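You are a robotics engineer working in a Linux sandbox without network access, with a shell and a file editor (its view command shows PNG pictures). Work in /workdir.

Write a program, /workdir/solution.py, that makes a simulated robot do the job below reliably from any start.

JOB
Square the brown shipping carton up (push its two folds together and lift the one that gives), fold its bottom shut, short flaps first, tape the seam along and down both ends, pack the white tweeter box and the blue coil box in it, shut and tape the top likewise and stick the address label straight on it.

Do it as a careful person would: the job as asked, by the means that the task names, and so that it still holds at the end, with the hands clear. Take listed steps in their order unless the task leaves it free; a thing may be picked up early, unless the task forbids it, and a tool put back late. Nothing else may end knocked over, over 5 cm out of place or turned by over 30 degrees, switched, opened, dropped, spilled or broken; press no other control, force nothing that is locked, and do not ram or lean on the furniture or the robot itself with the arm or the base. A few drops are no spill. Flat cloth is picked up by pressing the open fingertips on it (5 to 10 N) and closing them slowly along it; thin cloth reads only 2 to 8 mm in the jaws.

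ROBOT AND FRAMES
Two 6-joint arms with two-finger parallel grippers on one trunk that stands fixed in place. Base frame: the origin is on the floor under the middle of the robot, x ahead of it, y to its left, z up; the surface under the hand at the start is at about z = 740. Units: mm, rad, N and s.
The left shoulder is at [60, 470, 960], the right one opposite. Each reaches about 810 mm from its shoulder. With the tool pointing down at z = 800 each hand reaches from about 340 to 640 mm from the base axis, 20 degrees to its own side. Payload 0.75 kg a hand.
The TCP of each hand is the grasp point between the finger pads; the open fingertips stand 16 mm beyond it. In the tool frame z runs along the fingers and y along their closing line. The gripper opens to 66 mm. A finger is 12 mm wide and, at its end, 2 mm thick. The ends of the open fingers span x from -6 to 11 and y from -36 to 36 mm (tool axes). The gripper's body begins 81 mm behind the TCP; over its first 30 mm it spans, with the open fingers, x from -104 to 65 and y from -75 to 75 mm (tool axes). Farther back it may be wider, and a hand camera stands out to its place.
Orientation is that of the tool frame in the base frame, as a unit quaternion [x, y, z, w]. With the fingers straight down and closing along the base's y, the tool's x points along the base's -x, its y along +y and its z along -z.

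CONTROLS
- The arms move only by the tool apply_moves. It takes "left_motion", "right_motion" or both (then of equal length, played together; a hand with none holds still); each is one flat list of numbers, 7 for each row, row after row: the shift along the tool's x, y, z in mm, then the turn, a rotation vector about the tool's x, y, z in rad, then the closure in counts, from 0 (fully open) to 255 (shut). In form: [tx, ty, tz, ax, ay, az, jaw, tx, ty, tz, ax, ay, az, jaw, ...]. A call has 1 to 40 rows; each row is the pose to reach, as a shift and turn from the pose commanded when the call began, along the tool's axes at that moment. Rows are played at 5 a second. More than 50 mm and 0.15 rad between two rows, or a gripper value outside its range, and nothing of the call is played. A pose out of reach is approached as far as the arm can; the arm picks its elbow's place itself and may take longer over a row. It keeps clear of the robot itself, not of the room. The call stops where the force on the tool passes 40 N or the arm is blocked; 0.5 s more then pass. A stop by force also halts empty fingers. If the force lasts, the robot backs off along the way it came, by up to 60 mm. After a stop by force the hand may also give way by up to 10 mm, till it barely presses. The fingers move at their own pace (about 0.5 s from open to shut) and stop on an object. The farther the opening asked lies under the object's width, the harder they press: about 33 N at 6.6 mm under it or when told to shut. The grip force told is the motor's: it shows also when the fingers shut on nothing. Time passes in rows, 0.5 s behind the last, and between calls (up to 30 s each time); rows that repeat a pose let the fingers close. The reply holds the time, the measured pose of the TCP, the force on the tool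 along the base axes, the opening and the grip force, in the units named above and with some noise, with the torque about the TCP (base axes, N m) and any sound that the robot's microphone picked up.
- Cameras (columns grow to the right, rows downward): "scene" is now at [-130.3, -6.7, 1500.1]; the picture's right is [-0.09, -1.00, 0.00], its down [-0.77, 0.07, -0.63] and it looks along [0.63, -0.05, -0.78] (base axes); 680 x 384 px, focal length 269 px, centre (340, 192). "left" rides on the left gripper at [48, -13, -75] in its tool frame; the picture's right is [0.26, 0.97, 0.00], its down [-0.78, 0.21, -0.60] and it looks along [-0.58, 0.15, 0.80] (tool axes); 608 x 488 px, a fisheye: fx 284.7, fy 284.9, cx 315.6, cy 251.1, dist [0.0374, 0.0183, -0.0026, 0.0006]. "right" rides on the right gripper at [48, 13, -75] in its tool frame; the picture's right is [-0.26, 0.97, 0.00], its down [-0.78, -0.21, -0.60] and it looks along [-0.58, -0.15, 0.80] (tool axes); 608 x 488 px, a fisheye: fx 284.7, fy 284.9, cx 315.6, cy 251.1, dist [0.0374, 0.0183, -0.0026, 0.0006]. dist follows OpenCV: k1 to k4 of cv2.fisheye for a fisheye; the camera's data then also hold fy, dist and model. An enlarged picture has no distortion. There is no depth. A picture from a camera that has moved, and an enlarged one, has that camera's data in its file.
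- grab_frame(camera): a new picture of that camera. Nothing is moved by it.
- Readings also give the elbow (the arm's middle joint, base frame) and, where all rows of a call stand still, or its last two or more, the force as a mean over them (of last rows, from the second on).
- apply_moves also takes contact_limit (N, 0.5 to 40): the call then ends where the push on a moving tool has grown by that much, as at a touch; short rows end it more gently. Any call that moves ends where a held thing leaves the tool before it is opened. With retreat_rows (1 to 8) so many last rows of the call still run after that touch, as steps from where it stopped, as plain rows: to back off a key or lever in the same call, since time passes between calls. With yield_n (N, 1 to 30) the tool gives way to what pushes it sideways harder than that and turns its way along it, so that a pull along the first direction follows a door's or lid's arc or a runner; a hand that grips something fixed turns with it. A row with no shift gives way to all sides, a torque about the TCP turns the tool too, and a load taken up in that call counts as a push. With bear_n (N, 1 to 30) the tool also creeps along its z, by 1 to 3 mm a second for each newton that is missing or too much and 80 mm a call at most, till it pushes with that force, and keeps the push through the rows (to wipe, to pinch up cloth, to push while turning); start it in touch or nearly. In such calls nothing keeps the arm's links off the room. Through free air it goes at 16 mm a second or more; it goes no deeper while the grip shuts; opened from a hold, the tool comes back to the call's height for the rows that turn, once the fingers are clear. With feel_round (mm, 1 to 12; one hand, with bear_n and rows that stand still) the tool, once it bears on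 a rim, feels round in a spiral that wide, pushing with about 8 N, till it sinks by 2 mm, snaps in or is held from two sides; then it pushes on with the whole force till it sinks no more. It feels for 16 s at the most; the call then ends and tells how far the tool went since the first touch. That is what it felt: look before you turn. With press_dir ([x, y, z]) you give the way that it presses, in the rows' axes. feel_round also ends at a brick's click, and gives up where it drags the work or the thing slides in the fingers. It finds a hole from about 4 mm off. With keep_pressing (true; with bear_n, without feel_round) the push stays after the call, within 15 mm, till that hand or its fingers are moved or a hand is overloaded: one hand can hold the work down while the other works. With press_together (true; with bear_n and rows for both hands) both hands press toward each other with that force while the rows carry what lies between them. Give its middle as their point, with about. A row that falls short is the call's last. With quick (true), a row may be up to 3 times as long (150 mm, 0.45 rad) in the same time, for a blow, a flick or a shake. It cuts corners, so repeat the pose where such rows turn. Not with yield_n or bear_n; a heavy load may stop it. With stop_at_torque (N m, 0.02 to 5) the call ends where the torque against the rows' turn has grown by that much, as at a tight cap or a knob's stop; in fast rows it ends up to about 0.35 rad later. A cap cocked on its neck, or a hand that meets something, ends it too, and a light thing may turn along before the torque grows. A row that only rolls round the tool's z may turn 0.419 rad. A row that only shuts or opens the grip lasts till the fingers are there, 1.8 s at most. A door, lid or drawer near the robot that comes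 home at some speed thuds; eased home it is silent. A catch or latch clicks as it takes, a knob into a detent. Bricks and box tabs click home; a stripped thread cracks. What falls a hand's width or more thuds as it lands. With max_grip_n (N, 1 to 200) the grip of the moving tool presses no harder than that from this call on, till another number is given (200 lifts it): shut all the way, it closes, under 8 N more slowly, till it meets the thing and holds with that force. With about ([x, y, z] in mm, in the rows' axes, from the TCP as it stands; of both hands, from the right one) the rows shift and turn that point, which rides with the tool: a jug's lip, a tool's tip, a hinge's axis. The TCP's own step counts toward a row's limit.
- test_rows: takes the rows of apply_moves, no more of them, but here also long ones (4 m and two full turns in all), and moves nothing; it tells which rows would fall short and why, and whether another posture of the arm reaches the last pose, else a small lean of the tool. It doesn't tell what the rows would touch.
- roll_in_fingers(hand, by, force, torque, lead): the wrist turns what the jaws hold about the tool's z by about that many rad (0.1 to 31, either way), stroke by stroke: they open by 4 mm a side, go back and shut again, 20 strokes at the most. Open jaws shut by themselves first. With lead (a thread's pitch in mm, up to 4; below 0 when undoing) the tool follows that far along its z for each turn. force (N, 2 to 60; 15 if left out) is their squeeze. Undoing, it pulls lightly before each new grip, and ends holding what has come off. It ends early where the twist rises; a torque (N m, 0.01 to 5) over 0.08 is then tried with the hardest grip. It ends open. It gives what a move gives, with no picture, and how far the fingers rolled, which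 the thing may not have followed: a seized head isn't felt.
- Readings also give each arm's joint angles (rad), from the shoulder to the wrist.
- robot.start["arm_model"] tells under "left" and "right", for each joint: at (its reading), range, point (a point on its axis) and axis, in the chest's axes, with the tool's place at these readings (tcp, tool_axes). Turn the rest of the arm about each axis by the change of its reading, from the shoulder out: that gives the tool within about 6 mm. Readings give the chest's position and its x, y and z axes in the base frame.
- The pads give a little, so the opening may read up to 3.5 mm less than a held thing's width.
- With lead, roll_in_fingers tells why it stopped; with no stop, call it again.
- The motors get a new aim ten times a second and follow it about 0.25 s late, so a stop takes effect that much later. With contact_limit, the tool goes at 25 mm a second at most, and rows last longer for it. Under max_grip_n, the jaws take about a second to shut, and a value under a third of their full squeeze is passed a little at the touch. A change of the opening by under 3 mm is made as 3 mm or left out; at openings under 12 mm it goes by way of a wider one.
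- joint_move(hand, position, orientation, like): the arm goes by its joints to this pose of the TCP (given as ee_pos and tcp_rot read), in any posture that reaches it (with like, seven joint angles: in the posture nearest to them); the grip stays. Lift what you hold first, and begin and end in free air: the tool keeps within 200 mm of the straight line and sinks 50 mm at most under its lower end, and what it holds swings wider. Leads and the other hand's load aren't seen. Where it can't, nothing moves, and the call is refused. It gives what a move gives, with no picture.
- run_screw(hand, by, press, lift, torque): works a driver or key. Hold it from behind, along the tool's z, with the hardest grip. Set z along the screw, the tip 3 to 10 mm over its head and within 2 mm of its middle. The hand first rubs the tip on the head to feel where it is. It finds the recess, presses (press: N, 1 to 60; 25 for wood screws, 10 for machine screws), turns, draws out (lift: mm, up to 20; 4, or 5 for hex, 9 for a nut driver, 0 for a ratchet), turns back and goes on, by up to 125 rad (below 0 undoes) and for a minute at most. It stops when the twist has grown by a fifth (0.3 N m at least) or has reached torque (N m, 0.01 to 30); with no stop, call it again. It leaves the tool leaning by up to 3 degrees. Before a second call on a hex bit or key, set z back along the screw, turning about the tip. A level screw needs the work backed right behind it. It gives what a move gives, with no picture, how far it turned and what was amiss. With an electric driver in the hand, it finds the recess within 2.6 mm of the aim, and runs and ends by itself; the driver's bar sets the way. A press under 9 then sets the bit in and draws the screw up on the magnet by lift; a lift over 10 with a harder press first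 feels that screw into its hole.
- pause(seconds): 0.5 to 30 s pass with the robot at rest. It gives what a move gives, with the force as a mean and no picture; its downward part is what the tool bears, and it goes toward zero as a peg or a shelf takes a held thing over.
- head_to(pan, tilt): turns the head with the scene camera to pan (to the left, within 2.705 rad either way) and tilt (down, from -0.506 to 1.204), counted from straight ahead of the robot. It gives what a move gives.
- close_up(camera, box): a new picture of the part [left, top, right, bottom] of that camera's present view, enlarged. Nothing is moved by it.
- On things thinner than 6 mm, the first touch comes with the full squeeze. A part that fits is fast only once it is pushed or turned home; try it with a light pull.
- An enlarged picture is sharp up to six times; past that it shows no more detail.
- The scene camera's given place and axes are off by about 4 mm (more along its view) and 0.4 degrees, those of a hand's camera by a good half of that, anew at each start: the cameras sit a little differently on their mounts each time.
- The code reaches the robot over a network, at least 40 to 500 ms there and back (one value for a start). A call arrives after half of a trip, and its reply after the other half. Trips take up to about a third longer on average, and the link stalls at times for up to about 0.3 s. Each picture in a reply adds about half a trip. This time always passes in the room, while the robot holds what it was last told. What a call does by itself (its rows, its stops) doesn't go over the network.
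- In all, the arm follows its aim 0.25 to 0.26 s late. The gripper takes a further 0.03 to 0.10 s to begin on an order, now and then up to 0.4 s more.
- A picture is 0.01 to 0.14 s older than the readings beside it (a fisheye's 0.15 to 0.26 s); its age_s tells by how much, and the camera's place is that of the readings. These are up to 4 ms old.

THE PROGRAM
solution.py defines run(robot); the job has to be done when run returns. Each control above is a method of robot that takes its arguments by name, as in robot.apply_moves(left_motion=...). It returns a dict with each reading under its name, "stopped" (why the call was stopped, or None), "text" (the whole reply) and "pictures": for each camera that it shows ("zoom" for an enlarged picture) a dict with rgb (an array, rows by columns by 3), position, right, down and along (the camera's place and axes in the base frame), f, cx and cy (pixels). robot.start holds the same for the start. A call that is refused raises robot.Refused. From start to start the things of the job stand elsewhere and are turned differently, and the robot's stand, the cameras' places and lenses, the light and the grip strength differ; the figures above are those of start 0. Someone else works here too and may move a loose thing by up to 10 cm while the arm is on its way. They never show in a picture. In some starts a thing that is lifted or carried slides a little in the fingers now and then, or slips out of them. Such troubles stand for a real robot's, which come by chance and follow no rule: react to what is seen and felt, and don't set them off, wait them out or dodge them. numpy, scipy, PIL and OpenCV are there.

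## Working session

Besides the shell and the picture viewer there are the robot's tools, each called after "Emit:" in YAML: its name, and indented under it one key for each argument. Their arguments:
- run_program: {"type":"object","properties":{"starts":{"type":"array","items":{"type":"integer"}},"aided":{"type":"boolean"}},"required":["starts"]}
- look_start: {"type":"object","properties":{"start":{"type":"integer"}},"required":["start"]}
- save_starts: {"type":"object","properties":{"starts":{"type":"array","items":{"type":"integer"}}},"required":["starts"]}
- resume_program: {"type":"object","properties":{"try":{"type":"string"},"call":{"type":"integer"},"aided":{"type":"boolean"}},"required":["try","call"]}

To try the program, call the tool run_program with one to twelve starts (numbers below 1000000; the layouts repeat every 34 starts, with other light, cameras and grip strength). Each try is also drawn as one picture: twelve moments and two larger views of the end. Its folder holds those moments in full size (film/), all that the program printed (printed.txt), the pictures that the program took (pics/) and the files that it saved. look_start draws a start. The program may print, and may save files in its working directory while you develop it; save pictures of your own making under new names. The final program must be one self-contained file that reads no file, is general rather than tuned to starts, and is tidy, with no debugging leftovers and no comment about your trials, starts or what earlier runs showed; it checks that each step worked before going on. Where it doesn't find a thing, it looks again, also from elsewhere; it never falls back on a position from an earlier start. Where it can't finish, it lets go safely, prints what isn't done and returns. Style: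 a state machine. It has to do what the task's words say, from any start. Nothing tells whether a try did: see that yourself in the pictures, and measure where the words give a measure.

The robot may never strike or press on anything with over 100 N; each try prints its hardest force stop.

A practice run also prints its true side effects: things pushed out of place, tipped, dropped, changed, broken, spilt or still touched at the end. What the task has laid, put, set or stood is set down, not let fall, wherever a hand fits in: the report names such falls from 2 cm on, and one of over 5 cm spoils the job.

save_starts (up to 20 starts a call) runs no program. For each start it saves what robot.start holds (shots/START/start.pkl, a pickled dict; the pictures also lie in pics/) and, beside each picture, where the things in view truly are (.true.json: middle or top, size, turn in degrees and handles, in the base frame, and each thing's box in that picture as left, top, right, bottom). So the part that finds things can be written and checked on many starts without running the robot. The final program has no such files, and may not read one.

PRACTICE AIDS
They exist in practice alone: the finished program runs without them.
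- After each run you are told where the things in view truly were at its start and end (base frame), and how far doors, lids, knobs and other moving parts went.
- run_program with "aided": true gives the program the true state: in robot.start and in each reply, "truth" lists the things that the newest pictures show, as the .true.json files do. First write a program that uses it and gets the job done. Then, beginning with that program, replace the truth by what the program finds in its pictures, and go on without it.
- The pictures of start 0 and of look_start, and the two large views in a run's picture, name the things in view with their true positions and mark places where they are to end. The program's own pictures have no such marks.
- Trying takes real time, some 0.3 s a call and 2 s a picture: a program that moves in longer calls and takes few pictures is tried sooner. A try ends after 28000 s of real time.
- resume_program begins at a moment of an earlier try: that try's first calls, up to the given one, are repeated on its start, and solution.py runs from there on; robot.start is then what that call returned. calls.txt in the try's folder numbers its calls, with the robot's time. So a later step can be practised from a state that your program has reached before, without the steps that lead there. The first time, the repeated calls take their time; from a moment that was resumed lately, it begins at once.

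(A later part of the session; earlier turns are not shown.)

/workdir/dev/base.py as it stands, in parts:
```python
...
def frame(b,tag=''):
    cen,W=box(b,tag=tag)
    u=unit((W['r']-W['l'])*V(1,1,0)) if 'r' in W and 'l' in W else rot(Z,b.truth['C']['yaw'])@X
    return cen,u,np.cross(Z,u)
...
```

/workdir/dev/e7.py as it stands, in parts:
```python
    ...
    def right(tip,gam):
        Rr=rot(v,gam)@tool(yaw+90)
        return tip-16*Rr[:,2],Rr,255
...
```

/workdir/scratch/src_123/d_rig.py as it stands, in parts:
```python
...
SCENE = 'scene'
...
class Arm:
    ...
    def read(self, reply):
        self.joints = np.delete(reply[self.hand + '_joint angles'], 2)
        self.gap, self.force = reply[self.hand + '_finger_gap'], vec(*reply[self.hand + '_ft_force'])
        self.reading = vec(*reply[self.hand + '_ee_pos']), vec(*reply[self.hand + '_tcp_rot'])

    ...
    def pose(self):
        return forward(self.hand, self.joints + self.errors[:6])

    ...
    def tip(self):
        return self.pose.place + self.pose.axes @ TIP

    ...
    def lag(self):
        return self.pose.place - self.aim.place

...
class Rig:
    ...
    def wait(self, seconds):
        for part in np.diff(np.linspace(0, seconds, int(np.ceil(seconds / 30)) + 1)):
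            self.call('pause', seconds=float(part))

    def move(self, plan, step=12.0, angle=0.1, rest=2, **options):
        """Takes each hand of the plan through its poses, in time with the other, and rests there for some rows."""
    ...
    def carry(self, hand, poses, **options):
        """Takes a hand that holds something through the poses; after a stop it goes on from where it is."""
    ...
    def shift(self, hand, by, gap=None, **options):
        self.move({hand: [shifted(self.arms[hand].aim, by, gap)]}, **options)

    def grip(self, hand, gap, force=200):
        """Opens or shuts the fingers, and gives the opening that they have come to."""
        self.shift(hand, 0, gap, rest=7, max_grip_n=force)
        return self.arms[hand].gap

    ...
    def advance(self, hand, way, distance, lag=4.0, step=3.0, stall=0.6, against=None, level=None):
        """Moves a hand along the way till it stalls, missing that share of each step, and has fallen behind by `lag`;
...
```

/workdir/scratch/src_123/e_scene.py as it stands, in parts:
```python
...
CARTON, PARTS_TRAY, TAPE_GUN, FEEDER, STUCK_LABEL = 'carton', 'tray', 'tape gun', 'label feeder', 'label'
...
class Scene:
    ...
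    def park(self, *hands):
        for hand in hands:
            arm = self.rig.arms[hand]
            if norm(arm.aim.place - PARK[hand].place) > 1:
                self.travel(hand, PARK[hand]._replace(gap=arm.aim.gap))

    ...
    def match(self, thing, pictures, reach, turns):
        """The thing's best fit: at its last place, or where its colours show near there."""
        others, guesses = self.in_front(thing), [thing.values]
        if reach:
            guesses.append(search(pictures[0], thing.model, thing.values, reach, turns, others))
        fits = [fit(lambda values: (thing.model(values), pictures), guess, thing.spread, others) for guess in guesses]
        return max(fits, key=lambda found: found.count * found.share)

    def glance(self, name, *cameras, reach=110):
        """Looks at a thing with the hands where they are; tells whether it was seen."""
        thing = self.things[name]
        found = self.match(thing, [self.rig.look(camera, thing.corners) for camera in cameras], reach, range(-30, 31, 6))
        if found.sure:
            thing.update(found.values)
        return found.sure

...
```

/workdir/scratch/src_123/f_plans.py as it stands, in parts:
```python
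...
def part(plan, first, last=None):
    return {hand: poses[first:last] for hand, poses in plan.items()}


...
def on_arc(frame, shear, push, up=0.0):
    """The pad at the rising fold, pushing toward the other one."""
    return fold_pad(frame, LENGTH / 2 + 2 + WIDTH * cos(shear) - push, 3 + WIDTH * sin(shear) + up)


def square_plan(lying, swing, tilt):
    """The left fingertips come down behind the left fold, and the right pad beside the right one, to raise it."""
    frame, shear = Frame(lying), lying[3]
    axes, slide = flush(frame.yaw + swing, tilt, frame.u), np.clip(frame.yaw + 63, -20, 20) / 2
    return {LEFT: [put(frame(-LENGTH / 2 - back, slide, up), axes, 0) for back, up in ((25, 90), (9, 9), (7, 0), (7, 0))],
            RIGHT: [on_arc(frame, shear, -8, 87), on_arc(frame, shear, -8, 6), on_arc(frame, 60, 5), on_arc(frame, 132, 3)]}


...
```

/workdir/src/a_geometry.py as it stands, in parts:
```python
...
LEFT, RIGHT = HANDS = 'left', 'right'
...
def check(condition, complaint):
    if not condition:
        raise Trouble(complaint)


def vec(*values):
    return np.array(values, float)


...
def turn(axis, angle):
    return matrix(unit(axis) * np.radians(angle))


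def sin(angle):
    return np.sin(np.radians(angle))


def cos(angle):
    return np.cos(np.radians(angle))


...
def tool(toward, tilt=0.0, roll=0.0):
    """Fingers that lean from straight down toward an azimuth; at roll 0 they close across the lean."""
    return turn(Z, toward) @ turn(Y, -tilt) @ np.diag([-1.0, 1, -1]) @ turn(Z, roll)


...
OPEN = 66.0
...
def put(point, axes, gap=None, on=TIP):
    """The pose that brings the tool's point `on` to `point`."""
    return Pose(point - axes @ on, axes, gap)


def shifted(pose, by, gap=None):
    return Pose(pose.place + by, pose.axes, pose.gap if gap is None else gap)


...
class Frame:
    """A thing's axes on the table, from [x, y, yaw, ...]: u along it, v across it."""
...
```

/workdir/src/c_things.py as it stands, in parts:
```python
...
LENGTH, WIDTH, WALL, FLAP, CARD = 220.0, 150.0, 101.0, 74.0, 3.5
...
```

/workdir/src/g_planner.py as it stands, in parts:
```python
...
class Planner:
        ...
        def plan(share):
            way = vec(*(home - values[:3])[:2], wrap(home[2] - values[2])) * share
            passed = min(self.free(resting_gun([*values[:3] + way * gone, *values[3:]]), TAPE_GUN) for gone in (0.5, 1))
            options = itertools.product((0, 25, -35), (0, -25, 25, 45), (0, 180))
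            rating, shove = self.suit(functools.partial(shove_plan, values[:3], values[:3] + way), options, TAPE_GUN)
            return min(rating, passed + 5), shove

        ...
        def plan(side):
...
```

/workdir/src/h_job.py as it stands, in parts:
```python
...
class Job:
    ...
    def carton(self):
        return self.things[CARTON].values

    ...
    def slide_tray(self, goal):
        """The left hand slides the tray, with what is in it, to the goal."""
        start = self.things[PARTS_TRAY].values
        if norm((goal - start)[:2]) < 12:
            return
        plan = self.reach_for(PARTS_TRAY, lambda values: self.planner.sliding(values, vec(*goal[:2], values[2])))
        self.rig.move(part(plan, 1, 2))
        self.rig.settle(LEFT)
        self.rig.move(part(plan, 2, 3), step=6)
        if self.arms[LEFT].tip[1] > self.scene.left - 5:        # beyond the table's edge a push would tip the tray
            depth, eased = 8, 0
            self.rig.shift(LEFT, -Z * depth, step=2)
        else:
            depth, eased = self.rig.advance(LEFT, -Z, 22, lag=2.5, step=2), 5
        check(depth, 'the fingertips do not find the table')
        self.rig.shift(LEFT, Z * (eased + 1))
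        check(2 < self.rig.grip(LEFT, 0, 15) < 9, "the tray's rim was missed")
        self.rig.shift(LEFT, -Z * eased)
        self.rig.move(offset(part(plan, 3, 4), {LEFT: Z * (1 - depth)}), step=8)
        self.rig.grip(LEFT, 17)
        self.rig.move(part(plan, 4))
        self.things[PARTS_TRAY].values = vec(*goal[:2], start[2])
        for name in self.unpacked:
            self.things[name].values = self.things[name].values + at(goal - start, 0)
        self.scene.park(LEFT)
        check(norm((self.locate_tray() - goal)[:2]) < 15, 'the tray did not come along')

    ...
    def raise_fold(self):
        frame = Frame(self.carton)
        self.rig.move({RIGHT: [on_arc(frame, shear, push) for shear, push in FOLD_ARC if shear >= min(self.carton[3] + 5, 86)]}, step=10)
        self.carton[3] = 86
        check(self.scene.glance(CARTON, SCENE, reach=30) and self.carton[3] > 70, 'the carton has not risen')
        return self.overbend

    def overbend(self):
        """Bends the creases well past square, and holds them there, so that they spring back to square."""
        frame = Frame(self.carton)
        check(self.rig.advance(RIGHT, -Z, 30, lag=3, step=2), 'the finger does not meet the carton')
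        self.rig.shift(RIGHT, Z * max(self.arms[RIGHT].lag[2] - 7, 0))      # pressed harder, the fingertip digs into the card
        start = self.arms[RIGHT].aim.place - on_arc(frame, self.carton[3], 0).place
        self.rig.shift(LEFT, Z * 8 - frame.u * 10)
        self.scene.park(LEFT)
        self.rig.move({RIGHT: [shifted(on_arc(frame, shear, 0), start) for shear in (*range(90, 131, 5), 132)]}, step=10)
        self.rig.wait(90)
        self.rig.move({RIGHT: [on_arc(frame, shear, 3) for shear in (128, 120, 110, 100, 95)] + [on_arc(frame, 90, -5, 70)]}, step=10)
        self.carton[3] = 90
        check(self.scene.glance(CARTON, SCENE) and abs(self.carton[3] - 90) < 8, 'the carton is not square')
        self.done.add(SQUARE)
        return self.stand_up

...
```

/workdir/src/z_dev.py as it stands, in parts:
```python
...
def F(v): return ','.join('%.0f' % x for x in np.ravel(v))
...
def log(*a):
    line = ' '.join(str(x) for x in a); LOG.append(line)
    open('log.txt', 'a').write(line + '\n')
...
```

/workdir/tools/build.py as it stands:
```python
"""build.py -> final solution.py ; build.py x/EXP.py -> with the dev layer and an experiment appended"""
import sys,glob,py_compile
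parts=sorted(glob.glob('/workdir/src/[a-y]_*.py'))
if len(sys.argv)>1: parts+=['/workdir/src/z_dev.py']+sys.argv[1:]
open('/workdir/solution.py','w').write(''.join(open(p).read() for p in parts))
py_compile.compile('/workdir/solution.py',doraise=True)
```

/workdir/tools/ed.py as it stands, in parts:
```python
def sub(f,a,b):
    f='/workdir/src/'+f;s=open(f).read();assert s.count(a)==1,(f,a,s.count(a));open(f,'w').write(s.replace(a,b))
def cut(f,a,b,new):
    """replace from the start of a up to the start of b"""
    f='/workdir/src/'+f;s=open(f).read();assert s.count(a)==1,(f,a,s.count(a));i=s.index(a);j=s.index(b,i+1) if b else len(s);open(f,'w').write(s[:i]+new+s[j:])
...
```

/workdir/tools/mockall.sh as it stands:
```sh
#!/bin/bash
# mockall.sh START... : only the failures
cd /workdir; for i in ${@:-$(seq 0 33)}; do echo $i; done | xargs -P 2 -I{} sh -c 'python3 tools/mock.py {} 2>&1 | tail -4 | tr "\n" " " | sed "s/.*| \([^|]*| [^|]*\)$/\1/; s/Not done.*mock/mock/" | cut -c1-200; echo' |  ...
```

```bash
cd /workdir; for s in 155 141 138 126 147 127 133 135 103 114 108 154; do echo "== $s"; awk '/^STATE raise_fold/{p=1} /^STATE stand_up/{if(p)exit} p' runs/126_start$s/log.txt | head -16 | cut -c1-170; done
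```

```text
== 155
STATE raise_fold 202 t=391
  m 203 r 377,-356,903 lag 3,-8,3 g66 F5,-7,-6
  see 204 carton 367,-275,-81,86 0.84/81 bw=93 lw=87 C 360,-273,745 y-82 t1 I 315,-279,821
STATE overbend 204 t=0
  adv 208 8 r 378,-354,899 lag 4,-6,6 F4,-7,18
  m 209 r 379,-354,899 lag 4,-6,6 g66 F4,-7,17
  m 210 l 335,-142,747 lag 2,0,-1 g0 F7,-23,-11
  m 211 l 239,228,1027 lag -1,-1,3 g0 F8,-11,3
  m 212 r 358,-239,856 lag 0,0,2 g66 F-4,-4,4
  m 216 r 379,-360,974 lag -0,-1,3 g66 F-0,0,-10
  see 217 carton 393,-343,-58,89 0.30/40 bw=79 lw=101 rw=101 C 379,-402,799 y-81 t32 I 329,-370,865
STATE find_carton 217 t=0
  m 218 r 301,-743,1041 lag 1,-3,-3 g66 F-7,8,-6
  see 220 carton 379,-473,-97,5 0.00/0 bw=84 lw=96 rw=96 C 363,-693,784 y-69 t21 I 308,-686,853
  see 221 carton 229,-473,-65,30 0.00/0 bw=84 lw=96 C 363,-693,784 y-69 t21
  see 222 carton 199,-473,-57,55 0.00/0 bw=84 lw=96 C 363,-693,784 y-69 t21
== 141
STATE raise_fold 143 t=272
  m 144 r 475,-289,902 lag 2,-7,2 g66 F21,4,1
  see 145 carton 429,-216,-56,87 0.99/102 bw=95 lw=85 C 424,-208,744 y-54 t0 I 388,-234,820
STATE overbend 145 t=0
  adv 148 6 r 476,-289,901 lag 2,-7,6 F12,0,17
  m 149 r 476,-289,900 lag 2,-7,6 g66 F10,-0,17
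  m 150 l 359,-107,743 lag 1,0,-2 g0 F10,-20,-8
  m 151 l 240,230,1024 lag -0,-0,0 g0 F6,-10,3
  m 152 r 411,-190,862 lag -0,1,6 g65 F2,3,9
  m 156 r 478,-287,974 lag 0,-1,3 g66 F-2,0,-9
  see 157 carton 428,-214,-55,93 0.99/138 bw=87 lw=93 C 428,-210,742 y-54 t0 I 392,-236,818
== 138
STATE raise_fold 143 t=334
  m 144 r 446,-335,907 lag 4,-4,7 g66 F-3,-3,-4
  see 145 carton 443,-253,-83,87 0.82/97 bw=94 lw=86 rw=86 C 435,-249,747 y-85 t1 I 390,-251,824
STATE overbend 145 t=0
  adv 149 8 r 448,-333,900 lag 6,-2,7 F7,-2,17
  m 150 r 448,-333,900 lag 6,-2,7 g66 F6,-1,12
  m 151 l 414,-126,744 lag 1,-3,-1 g0 F14,-22,-8
  m 152 l 241,230,1023 lag 1,0,-1 g0 F6,-11,3
  m 153 r 434,-223,859 lag 3,1,5 g66 F-10,-7,4
  m 157 r 454,-337,976 lag 1,1,5 g66 F0,2,-8
  see 158 carton 437,-249,-84,93 0.89/107 bw=87 lw=93 rw=93 C 435,-248,742 y-84 t0 I 391,-253,818
== 126
STATE raise_fold 192 t=357
  m 193 r 459,-314,903 lag 3,-6,2 g66 F12,1,-4
  see 194 carton 431,-234,-72,86 1.00/95 bw=95 lw=85 C 432,-233,744 y-72 t0 I 390,-246,821
STATE overbend 194 t=0
  adv 198 8 r 459,-312,900 lag 4,-5,8 F0,-2,15
  m 199 r 459,-312,900 lag 4,-5,7 g66 F-1,-3,8
  m 200 l 383,-113,742 lag -1,-3,-0 g0 F14,-22,-8
  m 201 l 242,227,1026 lag 2,-3,2 g0 F8,-12,4
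  m 202 r 422,-200,862 lag 2,3,7 g66 F1,2,9
  m 206 r 456,-315,973 lag -1,-1,2 g66 F1,1,-10
  see 207 carton 430,-233,-71,93 1.00/166 bw=87 lw=93 C 435,-235,742 y-72 t0 I 392,-250,818
== 147
STATE raise_fold 155 t=324
  m 156 r 392,-345,903 lag 2,-6,3 g66 F-3,-2,-7
  see 157 carton 383,-252,-84,84 1.00/98 bw=96 lw=84 rw=84 C 379,-251,744 y-84 t1 I 334,-256,821
STATE overbend 157 t=0
  adv 161 8 r 392,-342,900 lag 2,-3,8 F1,-3,18
  m 162 r 391,-342,900 lag 2,-3,7 g66 F3,-1,12
  m 163 l 360,-129,747 lag 6,3,-1 g0 F12,-20,-12
  m 164 l 237,227,1025 lag -3,-3,1 g0 F7,-11,3
  m 165 r 377,-224,858 lag 0,-1,3 g66 F-10,-7,4
  m 169 r 392,-338,973 lag -1,-2,2 g66 F-0,-0,-9
  see 170 carton 381,-247,-84,93 0.99/103 bw=87 lw=93 rw=93 C 379,-246,742 y-84 t0 I 335,-251,818
== 127
STATE raise_fold 229 t=483
  m 230 r 355,-360,900 lag 3,-16,-0 g66 F-8,-21,9
  see 231 carton 352,-278,-88,89 1.00/100 bw=92 lw=88 rw=88 C 355,-277,742 y-88 t0 I 310,-278,819
STATE overbend 231 t=0
  adv 234 5.863520762115654 r 356,-358,900 lag 5,-14,6 F-4,-18,21
  m 235 r 356,-358,900 lag 5,-14,6 g66 F-3,-18,21
  m 236 l 340,-132,744 lag 3,2,-1 g0 F10,-22,-9
  m 237 l 238,229,1024 lag -2,-1,0 g0 F7,-10,3
  m 238 r 347,-242,859 lag -1,-2,3 g66 F-12,-12,13
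  m 242 r 353,-361,970 lag -3,2,-1 g66 F-1,0,-9
  see 243 carton 352,-275,-87,93 1.00/114 bw=87 lw=93 rw=93 C 354,-273,742 y-87 t0 I 310,-275,818
== 133
STATE raise_fold 142 t=278
  m 143 r 381,-355,902 lag 2,-9,1 g66 F1,-8,-7
  see 144 carton 372,-265,-84,85 1.00/89 bw=95 lw=85 rw=85 C 371,-262,743 y-84 t0 I 327,-267,820
STATE overbend 144 t=0
  adv 148 8 r 384,-353,901 lag 4,-7,8 F4,-9,27
  m 149 r 383,-353,900 lag 4,-7,6 g66 F4,-8,7
  m 150 l 351,-137,744 lag 1,1,-1 g0 F12,-24,-9
  m 151 l 239,230,1026 lag -1,-0,2 g0 F7,-11,2
  m 152 r 367,-231,857 lag -1,2,1 g66 F-11,-7,1
  m 156 r 380,-350,975 lag -0,0,4 g66 F0,2,-10
  see 157 carton 373,-266,-77,87 0.29/43 bw=146 lw=34 rw=34 C 373,-199,742 y-77 t0 I 330,-209,818
STATE find_carton 157 t=0
  m 158 r 302,-743,1039 lag 2,-3,-5 g66 F-7,9,-8
  see 160 carton 428,-210,-77,9 0.32/60  C 373,-199,742 y-77 t0 I 330,-209,818
  see 161 carton 373,-200,-78,34 1.00/137  C 373,-199,742 y-77 t0 I 330,-209,818
  see 162 carton 372,-200,-78,35 1.00/142  C 373,-199,742 y-77 t0 I 330,-209,818
== 135
STATE raise_fold 123 t=262
  m 124 r 344,-347,902 lag 1,-9,1 g66 F-12,-10,-0
  see 125 carton 350,-250,-93,82 0.88/80 bw=98 lw=82 rw=82 C 346,-251,744 y-93 t0 I 301,-249,820
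STATE overbend 125 t=0
  adv 129 7.572123595597345 r 347,-346,899 lag 4,-7,6 F-3,-11,20
  m 130 r 347,-346,899 lag 4,-7,6 g66 F-2,-12,18
  m 131 l 340,-128,746 lag -0,1,1 g0 F10,-20,-9
  m 132 l 239,229,1025 lag -1,-1,1 g0 F6,-10,3
  m 133 r 352,-220,858 lag 3,-3,2 g66 F-12,-9,2
  m 137 r 344,-340,972 lag -2,-4,1 g66 F0,-1,-10
  see 138 carton 349,-247,-93,93 0.98/112 bw=87 lw=93 rw=93 C 348,-248,742 y-93 t0 I 303,-246,818
== 103
STATE raise_fold 162 t=338
  m 163 r 435,-305,903 lag 5,-10,2 g66 F15,-4,-1
  see 164 carton 401,-229,-65,88 0.96/121 bw=92 lw=88 C 399,-229,744 y-66 t1 I 359,-247,821
STATE overbend 164 t=0
  adv 167 6 r 434,-305,900 lag 4,-9,6 F1,-7,15
  m 168 r 434,-305,900 lag 4,-9,6 g66 F-0,-7,14
  m 169 l 345,-103,743 lag 3,2,-2 g0 F9,-20,-10
  m 170 l 241,230,1026 lag 1,0,2 g0 F6,-11,3
  m 171 r 385,-198,859 lag 0,0,3 g66 F1,0,12
  m 175 r 435,-303,973 lag -2,3,2 g66 F1,2,-8
  see 176 carton 399,-227,-65,93 0.97/188 bw=87 lw=93 C 398,-226,742 y-65 t0 I 358,-244,818
== 114
STATE raise_fold 226 t=422
  m 227 r 374,-332,901 lag -1,-3,1 g66 F2,-3,-5
  see 228 carton 363,-246,-81,87 0.89/110 bw=93 lw=87 C 358,-246,743 y-82 t0 I 314,-253,819
STATE overbend 228 t=0
  adv 231 6 r 376,-330,902 lag 1,-2,7 F-6,-5,21
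  m 232 r 376,-330,902 lag 1,-2,7 g66 F-7,-5,16
  m 233 l 333,-124,742 lag 0,-1,-3 g0 F11,-16,-11
  m 234 l 241,229,1025 lag 1,-0,1 g0 F7,-11,3
  m 235 r 359,-221,860 lag 1,-0,3 g66 F-13,-10,10
  m 239 r 373,-331,971 lag -3,-1,0 g66 F0,1,-10
  see 240 carton 365,-246,-81,93 0.91/146 bw=87 lw=93 rw=93 C 362,-247,742 y-82 t0 I 317,-254,818
== 108
STATE raise_fold 172 t=308
  m 173 r 413,-326,902 lag 0,-6,1 g66 F2,-2,-8
  see 174 carton 392,-240,-77,86 0.95/104 bw=94 lw=86 C 394,-235,743 y-77 t0 I 350,-246,820
STATE overbend 174 t=0
  adv 178 8 r 416,-323,900 lag 3,-3,8 F-2,-3,11
  m 179 r 416,-323,900 lag 4,-3,7 g66 F10,-0,10
  m 180 l 360,-117,741 lag 1,-0,-1 g0 F13,-18,-12
  m 181 l 242,229,1026 lag 2,-1,2 g0 F8,-11,3
  m 182 r 389,-211,860 lag 0,1,5 g66 F-9,-6,4
  m 186 r 409,-320,972 lag -2,3,1 g66 F1,1,-9
  see 187 carton 392,-233,-77,93 0.97/135 bw=87 lw=93 rw=93 C 395,-229,742 y-76 t0 I 351,-240,818
== 154
STATE raise_fold 161 t=309
  m 162 r 357,-356,900 lag 3,-11,-0 g66 F-12,-14,6
  see 163 carton 356,-260,-90,83 1.00/125 bw=96 lw=84 rw=84 C 353,-261,743 y-90 t1 I 309,-261,820
STATE overbend 163 t=0
  adv 166 5.986553983611327 r 358,-356,900 lag 4,-11,6 F1,-12,30
  m 167 r 358,-356,900 lag 4,-12,5 g66 F0,-12,29
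  m 168 l 344,-134,748 lag 0,1,-0 g0 F13,-23,-8
  m 169 l 241,229,1027 lag 1,-1,3 g0 F7,-10,3
  m 170 r 354,-229,859 lag 1,-3,1 g66 F-11,-11,11
  m 174 r 355,-344,971 lag -2,1,0 g66 F1,2,-9
  see 175 carton 356,-256,-89,93 0.98/130 bw=87 lw=93 rw=93 C 354,-256,742 y-90 t0 I 310,-257,818
```

```bash
cd /workdir; cat src/g_planner.py
```

```text
# ---------------------------------------------------------------- choosing spots and postures

IN_LINE = Pose(vec(4, -37, 242), np.stack([Z, Y, -X], 1))     # the roller and the gun's axes, in the tool's axes
ROLLER_WAY = [(80, 60, 35), (-20, 45, 25), (-20, 30, 22), (-20, -3, 22), (124, -3, 22), (132, 25, 45), (145, 0, 80),
              (138, -13, 80), (105, -13, 80), (105, -32, 80), (105, 25, 80), (150, 35, 70), (235, 10, 35)]


def grid(*ranges):
    return [vec(*values) for values in itertools.product(*ranges)]


def nearest(spots, values):
    return sorted(spots, key=lambda spot: apart(spot, values))


FLAP_PINCHES = [(0, 50), (12, 50), (24, 50), (33, 45)]
PRESS_POINTS = grid((-155, -80, 0, 80, 155), (-95, 0, 95))
FLAT_SPOTS = grid(range(350, 480, 20), range(-400, -230, 30), [0])
WORK_SPOTS = nearest(grid(range(312, 400, 12), range(-220, -130, 10), (-85, -92, -99)), vec(345, -185, -92))
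LABEL_SPOTS = nearest(grid(range(330, 380, 15), (-160, -180, -200), (-100, -90, -80, -70)), WORK_SPOTS[0])
TURNING_SPOTS = grid((335, 360, 385), (-190, -220, -250), [0])


def body(carton):
    """The standing carton as one solid."""
    return placed(carton, TABLE, [((0, 0, 90), block(LENGTH + 2 * CARD, WIDTH + 2 * CARD, 180), None)])


class Planner:
    """Chooses where the work is done and how the hands are held. Ratings count degrees, or steps of 2 mm."""

    def __init__(self, scene):
        self.scene = scene

    def spare(self, plan, *but):
        """The least room along a plan: for the joints, and between the hands and all but the named things."""
        return min(ease(plan), clearance(swept(plan), self.scene.obstacles(*but)) / 2)

    def free(self, solids, *but):
        """The room between these solids and the robot, or all but the named things."""
        others, points = self.scene.obstacles(*but), skeleton(solids)
        return min(clearance(points, [*others, ROBOT_BODY]), clearance(skeleton(others), solids)) / 2

    def suit(self, planner, options, *but):
        """The plan in which each hand has the option that suits it; with its rating."""
        plans = [planner(*option) for option in options]
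        rated = {hand: best((plan[hand] for plan in plans), lambda poses: self.spare({hand: poses}, *but)) for hand in plans[0]}
        return min(rating for rating, _ in rated.values()), {hand: poses for hand, (_, poses) in rated.items()}

    def sliding(self, start, goal):
        options = itertools.product((15, 22), (90, -90))
        return self.suit(functools.partial(rim_plan, start, goal), options, PARTS_TRAY, *BOXES)

    def dragging(self, start, goal):
        """The right hand slides the flat carton; to turn it, both hands press on it as far apart as they can."""
        def pressing(hand, points):
            options = itertools.product(points, (-60, -85) if hand == LEFT else (80,), (35, 43), (90, -90))
            plans = (drag_plan(hand, start, goal, *option) for option in options)
            return best(plans, lambda plan: self.spare(plan, CARTON), 5)

        if abs(goal[2] - start[2]) < 5:
            return pressing(RIGHT, [vec(0, 0)])
        frames = [Frame(start + (goal - start) * share) for share in (0, 0.33, 0.66, 1)]
        points = [point for point in PRESS_POINTS if min(frame(*point)[0] for frame in frames) > max(self.scene.front + 15, 255)]
        near = min(points, key=lambda point: max(norm(frame(*point) - SHOULDER[LEFT]) for frame in frames), default=vec(0, 0))
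        left = pressing(LEFT, [near])
        if left[0] < 0:
            return left
        right = pressing(RIGHT, sorted((point for point in points if 170 < norm(point - near) < 320), key=lambda point: -norm(point - near)))
        return min(left[0], right[0]), {**left[1], **(right[1] or {})}

    def squaring(self, lying):
        return self.suit(functools.partial(square_plan, lying), itertools.product((0, 20, 35), (41, 35)), CARTON)

    def raising(self, lying, goal, on_flaps):
        return self.suit(functools.partial(raise_plan, lying, goal, on_flaps), FLAP_PINCHES, CARTON)

    def short_flaps(self, carton, on_flaps):
        return self.suit(functools.partial(short_flap_plan, carton, on_flaps), [(28,), (35,)], CARTON)

    def long_flaps(self, carton, on_flaps):
        return self.suit(functools.partial(long_flap_plan, carton, on_flaps), [()], CARTON)

    def carrying(self, start, goal, on_flaps):
        options = itertools.product((33, 44), (0, 30), (0, 180))
        return self.suit(functools.partial(carry_plan, start, goal, 120 if on_flaps else 85), options, CARTON)

    def tipping(self, carton, lying):
        options = itertools.product((33, 38), (45, 30, 15, 5), (90, -90))
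        return self.suit(functools.partial(tip_plan, carton, lying), options, CARTON)

    def arming(self, values):
        return self.suit(functools.partial(gun_plan, values), [()], TAPE_GUN)

    def fetching(self, values, roll):
        """The way to take up the gun wherever it lies."""
        return self.suit(functools.partial(gun_plan, values, roll), [(None,), (110,), (180,), (250,), (320,), (30,)], TAPE_GUN)

    def shoving(self, values, home):
        """The way to slide the gun toward its place, as far as it goes."""
        def plan(share):
            way = vec(*(home - values[:3])[:2], wrap(home[2] - values[2])) * share
            passed = min(self.free(resting_gun([*values[:3] + way * gone, *values[3:]]), TAPE_GUN) for gone in (0.5, 1))
            options = itertools.product((0, 25, -35), (0, -25, 25, 45), (0, 180))
            rating, shove = self.suit(functools.partial(shove_plan, values[:3], values[:3] + way), options, TAPE_GUN)
            return min(rating, passed + 5), shove

        return best(map(plan, (1, 0.6, 0.3)), lambda rated: rated[0], 2)[1]

    def toppling(self, values):
        """The way to tip the upright gun over: onto its plate, if it can be taken up from there."""
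        frame, solids = Frame(values), resting_gun(values)

        def plan(side):
            fall, edge = turn(frame.u, 90 * side), at(solids[0].place, TABLE) - frame.v * side * 24
            tape, handle, *rest = (solid._replace(place=edge + fall @ (solid.place - edge), axes=fall @ solid.axes) for solid in solids)
            fetch = max(self.fetching(at(handle.place, azimuth(handle.axes[:, 0])), roll)[0] for roll in (0, 180))
            options = [(0, 35), (35, 40), (-35, 40), (0, 20), (70, 35), (-70, 35), (0, 0), (180, 0)]
            rating, push = self.suit(functools.partial(topple_plan, edge, -frame.v * side), options, TAPE_GUN)
            landing = min(self.free([tape, handle, *rest], TAPE_GUN) + 10, (tape.place[0] - self.scene.front) / 2)
            return min(rating, landing, max(fetch, 0.5)), push

        return best(map(plan, (1, -1)), lambda rated: rated[0], 4)[1]

    def packing(self, name, values, carton, floor):
        options = itertools.product((20, 15), (90, -90))
        return self.suit(functools.partial(pack_plan, name, values, carton, floor), options, CARTON, PARTS_TRAY, *BOXES)

    def peeling(self, values, swing, roll, *solids):
        """The way to take the label, clear of these solids in place of the carton."""
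        def rating(plan):
            return min(self.spare(plan, FEEDER, CARTON), clearance(swept(plan), [ROBOT_BODY, *solids]) / 2)

        return best((peel_plan(values, swing, roll, tilt) for tilt in (55, 47, 40)), rating)

    def stands(self, carton):
        """The room for the standing carton; it may overhang the table a little."""
        return min(self.free(body(carton), CARTON), (carton[0] - self.scene.front - 35) / 2)

    def tray_room(self, start, goal):
        def ratings():
            extent = skeleton(tray(goal))
            yield min(self.scene.left + 45 - extent[:, 1].max(), extent[:, 0].min() - self.scene.front + 45) / 2
            for share in (1, 0.66, 0.33):
                yield self.free(tray(start + (goal - start) * share), PARTS_TRAY, *BOXES) * 2
            yield self.sliding(start, goal)[0]

        return least(ratings())

    def tray_away(self, start):
        """The spot farthest to the left that the tray can be slid to."""
        far = 15 - skeleton(tray(start))[:, 1].min()
        spots = [start + vec(x, y, 0) for y in np.arange(far, 20, -12) for x in (0, -20)]
        rating, spot = best(spots, lambda goal: self.tray_room(start, goal), 6)
        return spot if rating > 0 else start

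    def pinch_room(self, lying):
        return best(FLAP_PINCHES, lambda pinch: ease(part(raise_plan(lying, lying, True, *pinch), 0, 4)))[0]

    def flat_room(self, flat):
        """The room to square the flat carton at this spot, and to take it up from there. The left arm is a firm stop
        only along its reach."""
        def ratings():
            yield 31 - abs(flat[2] - azimuth(Frame(flat)(-FLAT_LENGTH / 2) - SHOULDER[LEFT]))
            yield (flat[0] - self.scene.front - 70) / 2
            yield self.free(flat_carton(flat), CARTON)
            yield self.free(lying_carton(opened(flat, 134)), CARTON)
            yield self.pinch_room(opened(flat, 90))
            yield self.squaring(opened(flat, 0))[0]

        return least(ratings())

    def flat_spot(self, flat):
        spots = grid(range(330, 480, 20), range(-420, -260, 20), (-88, -80, -72, -64, flat[2]))
        return choose(nearest(spots, flat), self.flat_room, 'square the carton')

    def work_room(self, carton, on_flaps):
        """The room to fold and tape the carton at this spot."""
        def ratings():
            yield 30 - abs(carton[2] + 90)
            yield self.stands(carton)
            yield self.long_flaps(carton, on_flaps)[0]
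            yield self.short_flaps(carton, on_flaps)[0]
            for pivot in (turn(Y, -2), turn(Y, 13)):
                yield ease(roller_plan(carton, on_flaps, Pose(pivot @ IN_LINE.place, pivot @ IN_LINE.axes), ROLLER_WAY))

        return least(ratings())

    def standing_spot(self, lying, on_flaps):
        """Where the lying carton is stood: at the next work's spot, or as near to that as the hand carries it."""
        wanted = vec(max(345, self.scene.front + 60), -290, -90)
        if on_flaps:
            wanted = choose(WORK_SPOTS, lambda spot: self.work_room(spot, True), 'fold and tape the carton')
        spots = [wanted] + nearest(grid(range(325, 400, 20), range(-290, -170, 20), [-90]), wanted)
        return choose(spots, lambda spot: least((self.stands(spot), self.raising(lying, spot, on_flaps)[0])), 'stand the carton up', 3)

    def stroke(self, start, goal, spots, model, planner):
        """Where the carton's next move ends: at the goal, else turned as far as can be, at a spot to go on from."""
        def ratings(begin, end):
            yield (end[0] - self.scene.front - 35) / 2
            for share in (1, 0.75, 0.5, 0.25):
                yield self.free(model(begin + (end - begin) * share), CARTON) * 2 + leeway
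            yield planner(begin, end)[0]

        def rating(end):
            rated = least(ratings(start, end))
            if rated < 0 or end is goal:
                return rated + 2 * (rated > 0)
            onward = goal if abs(goal[2] - end[2]) < 1 else end + Z * np.clip(goal[2] - end[2], -30, 30)
            return min(rated, max(least(ratings(end - Z * way * 3, onward)), 0.1))

        turning, leeway = abs(goal[2] - start[2]), max(0, 6 - self.free(model(start), CARTON) * 2)
        way = np.sign(goal[2] - start[2])
        ends = [at(spot, start[2] + way * angle) for angle in (*np.arange(min(turning, 100), 0, -10), 0) for spot in nearest(spots, goal)]
        return choose([goal] * int(turning < 95) + [end for end in ends if apart(end, start) > 20], rating, 'move the carton', 3)

    def lying_spot(self, carton):
        """Where the carton is laid over, to be taken up by its other end; with that spot's rating."""
        def ratings(lying):
            yield (lying[0] - self.scene.front - 105) / 2
            yield self.free(lying_carton(lying, True), CARTON)
            yield self.pinch_room(lying)
            yield self.tipping(carton, lying)[0]

        spots = nearest(grid(range(360, 460, 20), range(-240, -150, 20), (-90, -100)), carton + X * 60)
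        return best((np.r_[spot, 90] for spot in spots[:25]), lambda spot: least(ratings(spot)), 4)

    def laying(self, spot, held, roll):
        return best((lay_plan(spot, held, roll, tilt) for tilt in (49, 54, 43)), ease, 2)

    def labelling(self, carton, feeder, pinches):
        """The pinch with room to take the label beside the carton and to lay it on, even if it turns in the fingers;
        with its rating."""
        def ratings(swing, roll):
            yield self.peeling(feeder, swing, roll, *shut_carton(carton))[0] - 2
            for slip in (-4, 4, -13, 13):
                rating = self.laying(label_spot(carton), pinched(swing + slip, roll), roll)[0] + 3
                yield rating if abs(slip) < 5 else max(rating, 0.5)

        return best(pinches, lambda pinch: least(ratings(*pinch)), 4)

    def pinches(self, feeder):
        """The straightest ways, as swing and roll, to take the label."""
        pinches = itertools.product((0, -10, 10, -20, -30), (90, -90))
        return list(itertools.islice((pinch for pinch in pinches if self.peeling(feeder, *pinch)[0] > 3), 4))

    def tray_near(self, start, carton):
        """The nearest spot for the tray at which the right hand can take the boxes that are left."""
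        def ratings(goal):
            for name in set(BOXES) & set(self.scene.things):
                rating, plan = self.packing(name, self.scene.things[name].values + goal - start, carton, TABLE)
                yield min(rating, clearance(swept(part(plan, 0, 4)), body(carton)) / 2)
            if goal is not start:
                yield self.tray_room(start, goal)

        spots = nearest([start + vec(x, y, 0) for y in range(-240, 100, 15) for x in (0, -20, -40)], start)
        return choose([start, *spots], lambda goal: least(ratings(goal)) + 3 * (goal is start), 'take the boxes', 5)
```

```bash
cd /workdir/tools; python3 - <<'E'
from ed import *
sub(P, '''def square_plan(lying, swing, tilt):''', '''def on_wall(frame, shear, up=0.0, tilt=-8):
    """The edge of the inner pad on the lying tube's upper wall."""
    return put(frame(LENGTH / 2 + 2 + WIDTH * cos(shear) - OPEN, 0, 7 + WIDTH * sin(shear) + up),
               turn(frame.v, tilt) @ tool(frame.yaw + 90), OPEN, vec(0, 33, 16))


def square_plan(lying, swing, tilt):''')
sub(P, "on_arc(frame, 60, 5), on_arc(frame, 132, 3)]}", "on_arc(frame, 60, 5), on_wall(frame, 135)]}")
cut(J, '''        frame = Frame(self.carton)
        check(self.rig.advance(RIGHT, -Z, 30, lag=3, step=2), 'the finger does not meet the carton')''', '''        self.carton[3] = 90
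        check(self.scene.glance(CARTON, SCENE) and abs''', '''        frame, right = Frame(self.carton), self.arms[RIGHT]
        check(self.rig.advance(RIGHT, -Z, 30, lag=4, step=2), 'the finger does not meet the carton')
        pressed, found = (pose.place - on_arc(frame, self.carton[3], 0).place for pose in (right.aim, right.pose))
        self.rig.shift(LEFT, Z * 8 - frame.u * 10)
        self.scene.park(LEFT)
        self.rig.move({RIGHT: [shifted(on_arc(frame, shear, 0), pressed) for shear in range(90, 111, 5)]}, step=10)
        # The crease would close on the outer fingertip, so the inner one takes over.
        self.rig.move({RIGHT: [shifted(on_wall(frame, shear, tilt=tilt), found) for shear, tilt in ((114, 0), (120, -8), (130, -8))]}, step=8)
        check(self.rig.advance(RIGHT, -Z, 24, lag=2.5, step=2), 'the finger does not meet the carton')
        self.rig.wait(90)
        self.rig.move({RIGHT: [shifted(on_wall(frame, shear, up), found) for shear, up in ((128, 0), (115, 0), (100, 2), (90, 70))]}, step=10)
''')
E
cd ..; sed -n '/def overbend/,/def find_carton/p' src/h_job.py; cat tools/ed.py; cat x/full.py x/b.py; ls x | head -50; cat x/multi.py
```

```text
    def overbend(self):
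        """Bends the creases well past square, and holds them there, so that they spring back to square."""
        frame, right = Frame(self.carton), self.arms[RIGHT]
        check(self.rig.advance(RIGHT, -Z, 30, lag=4, step=2), 'the finger does not meet the carton')
        pressed, found = (pose.place - on_arc(frame, self.carton[3], 0).place for pose in (right.aim, right.pose))
        self.rig.shift(LEFT, Z * 8 - frame.u * 10)
        self.scene.park(LEFT)
        self.rig.move({RIGHT: [shifted(on_arc(frame, shear, 0), pressed) for shear in range(90, 111, 5)]}, step=10)
        # The crease would close on the outer fingertip, so the inner one takes over.
        self.rig.move({RIGHT: [shifted(on_wall(frame, shear, tilt=tilt), found) for shear, tilt in ((114, 0), (120, -8), (130, -8))]}, step=8)
        check(self.rig.advance(RIGHT, -Z, 24, lag=2.5, step=2), 'the finger does not meet the carton')
        self.rig.wait(90)
        self.rig.move({RIGHT: [shifted(on_wall(frame, shear, up), found) for shear, up in ((128, 0), (115, 0), (100, 2), (90, 70))]}, step=10)
        self.carton[3] = 90
        check(self.scene.glance(CARTON, SCENE) and abs(self.carton[3] - 90) < 8, 'the carton is not square')
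        self.done.add(SQUARE)
        return self.stand_up

    def find_carton(self):
def sub(f,a,b):
    f='/workdir/src/'+f;s=open(f).read();assert s.count(a)==1,(f,a,s.count(a));open(f,'w').write(s.replace(a,b))
def cut(f,a,b,new):
    """replace from the start of a up to the start of b"""
    f='/workdir/src/'+f;s=open(f).read();assert s.count(a)==1,(f,a,s.count(a));i=s.index(a);j=s.index(b,i+1) if b else len(s);open(f,'w').write(s[:i]+new+s[j:])
A,B,C,D,E,P,G,J='a_geometry.py b_vision.py c_things.py d_rig.py e_scene.py f_plans.py g_planner.py h_job.py'.split()
DEV.update(tries=5)
DEV.update(tries=1)
a.py
b.py
c1.py
d1.py
drop.py
full.py
multi.py
pop.py
t.py
t57.py
DEV.update(tries=1, stop=['stand_up2'], trace=['lay_over'], marks={'112_start57/m388': {}, '112_start55/m421': {}, '112_start66/m187': dict(stop=['take_gun'])})
```

```bash
cd /workdir/tools; python3 - <<'E'
from ed import *
sub(J, "        check(self.rig.advance(RIGHT, -Z, 24, lag=2.5, step=2), 'the finger does not meet the carton')\n", "        self.rig.advance(RIGHT, -Z, 20, lag=2.5, step=2)\n")
E
cd ..; for s in 133 108; do echo "== $s"; cat runs/126_start$s/printed.txt | tr '|' '\n' | grep -v '^ *[a-z_0-9]* [0-9]* *$' | head; awk '/^STATE fold_short2/{p=1} p' runs/126_start$s/log.txt | head -42 | cut -c1-150; done
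```

```text
== 133
 overbend: the carton is not square
 tape: the right hand has lost what it held
 shove_gun: stopped in row 9 (right hand): the force on the tool passed its limit at 40 N (the readings are from after the stop); the commanded pose is now the measured one
 fold_short: the tray's rim was missed
 The job is done.
STATE fold_short2 640 t=1506
  see 641 carton 351,-290,-91,-0,4,1,-4,90 1.00/97 bb=90 bt=-10 bw=89 fb=90 lb=90 lw=91 rb=90 rw=91 C 268,-284,792 y90 t90
  see 642 tray 374,8,-274 0.91/68 
  see 643 tray 374,8,-275 0.92/66 
  m 644 l 382,97,830 lag 1,-2,0 g17 F-9,9,4
  see 646 tray 373,8,-275 0.94/104 
  m 647 l 382,98,767 lag 1,-1,2 g17 F3,-2,5
  m 648 l 377,100,762 lag -3,2,-3 g17 F-3,3,3
  m 649 l 382,97,765 lag 1,-1,0 g17 F2,-3,-5
  m 650 l 382,97,765 lag 1,-1,-0 g17 F12,-13,-7
  m 651 l 381,98,753 lag 0,-1,1 g17 F-2,2,5
  adv 660 18 l 381,98,743 lag 1,-1,9 F-12,12,18
  m 661 l 381,98,743 lag 0,-0,3 g17 F-1,3,2
  m 662 l 380,98,744 lag -0,-1,4 g9 F3,-1,3
  m 663 l 380,97,744 lag -0,-0,0 g21 F5,-5,-6
  m 664 l 382,106,801 lag 1,-2,-2 g21 F10,-10,-7
STATE find_carton2 664 t=1542
  m 665 l 241,230,1020 lag 1,-0,-4 g21 F10,-10,3
  m 667 r 301,-738,1045 lag 1,2,1 g66 F-6,8,-5
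  see 669 carton 350,-290,-91,1,3,1,-6,90 0.98/118 bb=90 bt=-10 bw=89 fb=90 lb=90 lw=91 rb=90 rw=91 C 268,-284,792 y90 t90
  see 670 carton 405,-299,-90,90 0.66/113 lw=91 C 268,-284,792 y90 t90
  see 671 carton 350,-289,-90,90,90,1,-6,90 0.86/106 lw=91 C 268,-284,792 y90 t90
  see 672 carton 351,-290,-92,90,90,53,53,90 0.37/37 lw=91 C 268,-284,792 y90 t90
STATE fold_short2 672 t=0
  see 673 carton 350,-290,-91,1,3,1,-6,90 1.00/122 lw=91 C 268,-284,792 y90 t90
  see 674 tray 375,7,-274 0.80/61 
  see 675 tray 374,7,-274 0.97/66 
  m 676 l 382,97,832 lag 1,-1,2 g17 F-8,9,3
  see 678 tray 374,7,-274 0.97/116 
  m 679 l 383,98,767 lag 2,-0,2 g17 F3,-2,5
  m 680 l 381,97,766 lag -0,-1,1 g17 F1,-2,4
  m 681 l 381,98,752 lag 0,-0,-0 g17 F3,-2,5
  adv 687 12 l 379,99,743 lag -1,1,3 F-7,9,15
  m 688 l 379,100,743 lag -2,2,-3 g17 F6,-5,-4
  m 689 l 379,99,745 lag -2,1,-1 g6 F4,-5,1
  m 690 l 380,97,745 lag -1,-0,4 g6 F-1,4,14
  m 691 l 381,154,742 lag -0,-3,1 g4 F8,-8,-1
  m 692 l 381,153,743 lag 0,-4,2 g17 F-3,2,0
  m 693 l 380,156,828 lag -1,-1,-2 g17 F-0,-1,-9
  m 694 l 239,230,1021 lag -1,0,-3 g17 F8,-10,3
  see 695 tray 376,60,-275 0.71/50 
  see 696 carton 350,-290,-90,1,3,1,-6,90 0.99/120 lw=91 C 268,-284,792 y90 t90
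== 108
 fold_short: stopped in row 15 (left hand): the force on the tool passed its limit at 40 N (the readings are from after the stop); the commanded pose is now the measured one
 The job is done.
STATE fold_short2 537 t=1177
  see 538 carton 340,-293,-89,-0,0,-1,-11,90 1.00/131 bb=90 bt=-10 bw=90 fb=90 lb=90 lw=90 rb=90 rw=90 C 267,-291,792 y91 t90 I 344,-290,748
  see 539 tray 384,4,-275 0.95/72 
  see 540 tray 384,4,-275 0.95/72 
  m 541 l 389,93,829 lag -2,-2,-1 g18 F-12,8,2
  see 543 tray 384,4,-275 0.71/87 
  m 544 l 389,93,765 lag -2,-2,0 g18 F3,-2,7
  m 545 l 390,93,765 lag -2,-2,-0 g18 F2,-1,5
  m 546 l 390,93,765 lag -1,-1,-0 g18 F2,-2,5
  m 547 l 391,94,765 lag -0,-1,-0 g18 F3,-4,4
  m 548 l 391,95,753 lag -1,0,1 g18 F0,2,6
  adv 555 14 l 391,96,743 lag -1,1,5 F-9,9,14
  m 556 l 391,96,743 lag -1,1,-1 g18 F2,-1,-2
  m 557 l 390,94,745 lag -2,-0,1 g6 F2,-1,-1
  m 558 l 391,94,745 lag -0,-1,6 g6 F-5,6,15
  ! 559 stopped in row 15 (left hand): the force on the tool passed its limit at 40 N (the readings are from after the
  m 559 l 390,182,747 lag 0,0,0 g5 F-4,-1,1
  m 560 l 390,186,743 lag 0,4,-3 g17 F-13,9,6
  m 561 l 387,197,792 lag -2,3,-13 g17 F12,-7,-8
STATE find_carton2 561 t=1211
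  m 562 l 245,231,1017 lag 5,1,-7 g17 F3,-1,-8
  m 564 r 303,-739,1043 lag 3,1,-1 g66 F-8,10,-7
  see 566 carton 340,-293,-89,-0,-1,-1,-10,90 1.00/152 bb=90 bt=-10 bw=90 fb=90 lb=90 lw=90 rb=90 rw=90 C 267,-291,792 y91 t90 I 344,-290,748
  see 567 carton 400,-302,-89,89 0.81/118 lw=90 C 267,-291,792 y91 t90
  see 568 carton 340,-293,-89,90,90,-1,-10,90 0.85/113 lw=90 C 267,-291,792 y91 t90
  see 569 carton 422,-317,-90,90,90,54,46,90 0.29/48 lw=90 C 267,-291,792 y91 t90
STATE fold_short2 569 t=0
  see 570 carton 340,-293,-89,0,-1,-1,-11,90 1.00/151 lw=90 C 267,-291,792 y91 t90
  see 571 tray 383,93,-275 0.79/46 
  see 572 tray 383,93,-275 0.85/60 
  m 573 l 391,185,819 lag 0,1,-11 g17 F-10,6,2
  see 575 tray 383,93,-275 0.71/71 
  m 576 l 392,186,757 lag 0,3,-8 g17 F4,-2,5
  m 577 l 390,187,756 lag -1,3,-9 g17 F12,-8,-6
  m 578 l 390,185,758 lag -2,2,-7 g17 F14,-8,-8
  m 579 l 391,183,764 lag -0,-0,-1 g17 F14,-9,-8
  m 580 l 389,185,749 lag -2,2,-3 g17 F2,-1,6
  m 581 l 389,185,743 lag -2,2,-1 g17 F-0,2,12
  m 582 l 390,185,743 lag -2,2,-2 g18 F6,-3,-1
  m 583 l 389,184,744 lag -3,1,-1 g6 F-2,1,0
  m 584 l 388,184,744 lag -3,1,-1 g6 F-1,-1,-1
  m 585 l 389,205,743 lag -3,0,-2 g5 F13,-8,-8
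```

```bash
cd /workdir; python3 - <<'E'
import glob,re
# all rim grips: lines in logs with 'l ... g<gap>' following an adv of the left hand with the tray
for f in sorted(glob.glob('runs/12[36]_start*/log.txt')):
    L=open(f).read().split('\n'); out=[]
    for i,l in enumerate(L):
        m=re.match(r'  m (\d+) l (\S+) lag (\S+) g17 ',l)
        if m and i+1<len(L):
            m2=re.match(r'  m (\d+) l (\S+) lag (\S+) g(\d+) F(\S+)',L[i+1])
            if m2 and int(m2[4])<12: out.append('z%s g%s'%(m2[2].split(',')[2],m2[4]))
    print(f[5:18],' '.join(out))
E
grep -n "def tray" -A12 src/c_things.py
```

```text
123_start106/ z745 g6
123_start107/ z744 g6
123_start109/ z745 g6 z744 g6 z744 g6
123_start112/ z745 g6 z746 g6 z746 g6 z745 g5
123_start116/ z745 g6 z745 g5
123_start117/ z744 g6 z745 g6 z745 g6 z745 g6
123_start118/ z745 g6 z745 g6 z746 g6
123_start119/ z747 g6 z746 g6 z746 g6
123_start120/ z745 g6 z745 g6 z745 g5
123_start121/ z747 g6 z747 g5
123_start124/ z745 g6 z745 g6 z746 g5
123_start130/ z744 g6 z745 g6 z744 g6 z745 g4
126_start103/ z744 g6
126_start108/ z745 g6 z745 g6 z743 g5
126_start114/ z745 g6 z745 g7 z745 g5 z745 g6
126_start126/ z744 g6 z744 g6 z744 g6 z745 g5
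126_start127/ z745 g6 z745 g6 z744 g6 z744 g7
126_start133/ z745 g6 z745 g6 z744 g9 z745 g6 z744 g6
126_start135/ z745 g6
126_start138/ z743 g6 z743 g6 z745 g6 z745 g4
126_start141/ z743 g6 z743 g6 z744 g4
126_start147/ z746 g5 z745 g6 z746 g6
126_start154/ z745 g5 z744 g6 z745 g5 z743 g5
126_start155/ z747 g6
67:def tray(values):
68-    rim = tuple((x * (TRAY[0] / 2 - 13) + 13 * cos(a + b), y * (TRAY[1] / 2 - 13) + 13 * sin(a + b))
69-                for a, x, y in ((0, 1, 1), (90, -1, 1), (180, -1, -1), (270, 1, -1)) for b in (0, 45, 90))
70-    return placed(values, TABLE, [((0, 0, 8), prism(rim, 5), 'orange')])
71-
72-
73-def box(name, values, floor=TRAY_FLOOR):
74-    width, length, height = BOXES[name]
75-    top = (0, block(width, length, 1)) if name == 'white' else (12.3, block(43, 45, 1))
76-    return placed(values, floor, [((0, 0, height / 2 - 0.5), block(width, length, height - 1), name),
77-                                  ((0, top[0], height - 0.5), top[1], 'bright')])
78-
79-
```

```bash
cd /workdir/tools; python3 - <<'E'
from ed import *
cut(J, '''        if self.arms[LEFT].tip[1] > self.scene.left - 5:''', '''        self.rig.grip(LEFT, 17)
        self.rig.move(part(plan, 4))''', '''        left = self.arms[LEFT]
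        overhangs = left.tip[1] > self.scene.left - 5       # beyond the table's edge a push would tip the tray
        check(overhangs or self.rig.advance(LEFT, -Z, 22, lag=2.5, step=2), 'the fingertips do not find the table')
        self.rig.shift(LEFT, Z * (-7 if overhangs else left.lag[2] + 1), step=3)
        check(2 < self.rig.grip(LEFT, 0, 15) < 11, "the tray's rim was missed")
        self.rig.shift(LEFT, Z * (0 if overhangs else -3))
        self.rig.carry(LEFT, [shifted(plan[LEFT][3], Z * (left.aim.place - plan[LEFT][2].place)[2])], step=8)
''')
E
cd ..; sed -n '/def slide_tray/,/def squeeze/p' src/h_job.py; python3 tools/build.py x/b.py; time tools/mockall.sh 27 5 19 2 24 2>&1 | tail -12
```

```text
    def slide_tray(self, goal):
        """The left hand slides the tray, with what is in it, to the goal."""
        start = self.things[PARTS_TRAY].values
        if norm((goal - start)[:2]) < 12:
            return
        plan = self.reach_for(PARTS_TRAY, lambda values: self.planner.sliding(values, vec(*goal[:2], values[2])))
        self.rig.move(part(plan, 1, 2))
        self.rig.settle(LEFT)
        self.rig.move(part(plan, 2, 3), step=6)
        left = self.arms[LEFT]
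        overhangs = left.tip[1] > self.scene.left - 5       # beyond the table's edge a push would tip the tray
        check(overhangs or self.rig.advance(LEFT, -Z, 22, lag=2.5, step=2), 'the fingertips do not find the table')
        self.rig.shift(LEFT, Z * (-7 if overhangs else left.lag[2] + 1), step=3)
        check(2 < self.rig.grip(LEFT, 0, 15) < 11, "the tray's rim was missed")
        self.rig.shift(LEFT, Z * (0 if overhangs else -3))
        self.rig.carry(LEFT, [shifted(plan[LEFT][3], Z * (left.aim.place - plan[LEFT][2].place)[2])], step=8)
        self.rig.grip(LEFT, 17)
        self.rig.move(part(plan, 4))
        self.things[PARTS_TRAY].values = vec(*goal[:2], start[2])
        for name in self.unpacked:
            self.things[name].values = self.things[name].values + at(goal - start, 0)
        self.scene.park(LEFT)
        check(norm((self.locate_tray() - goal)[:2]) < 15, 'the tray did not come along')

    def squeeze(self, plan):
ok5(381) ok27(370) ok2(375) ok19(390) ok24(388) 
real	1m40.064s
user	2m55.492s
sys	0m0.685s
```

```bash
cd /workdir; python3 tools/build.py x/full.py
```

```text
(no output)
```

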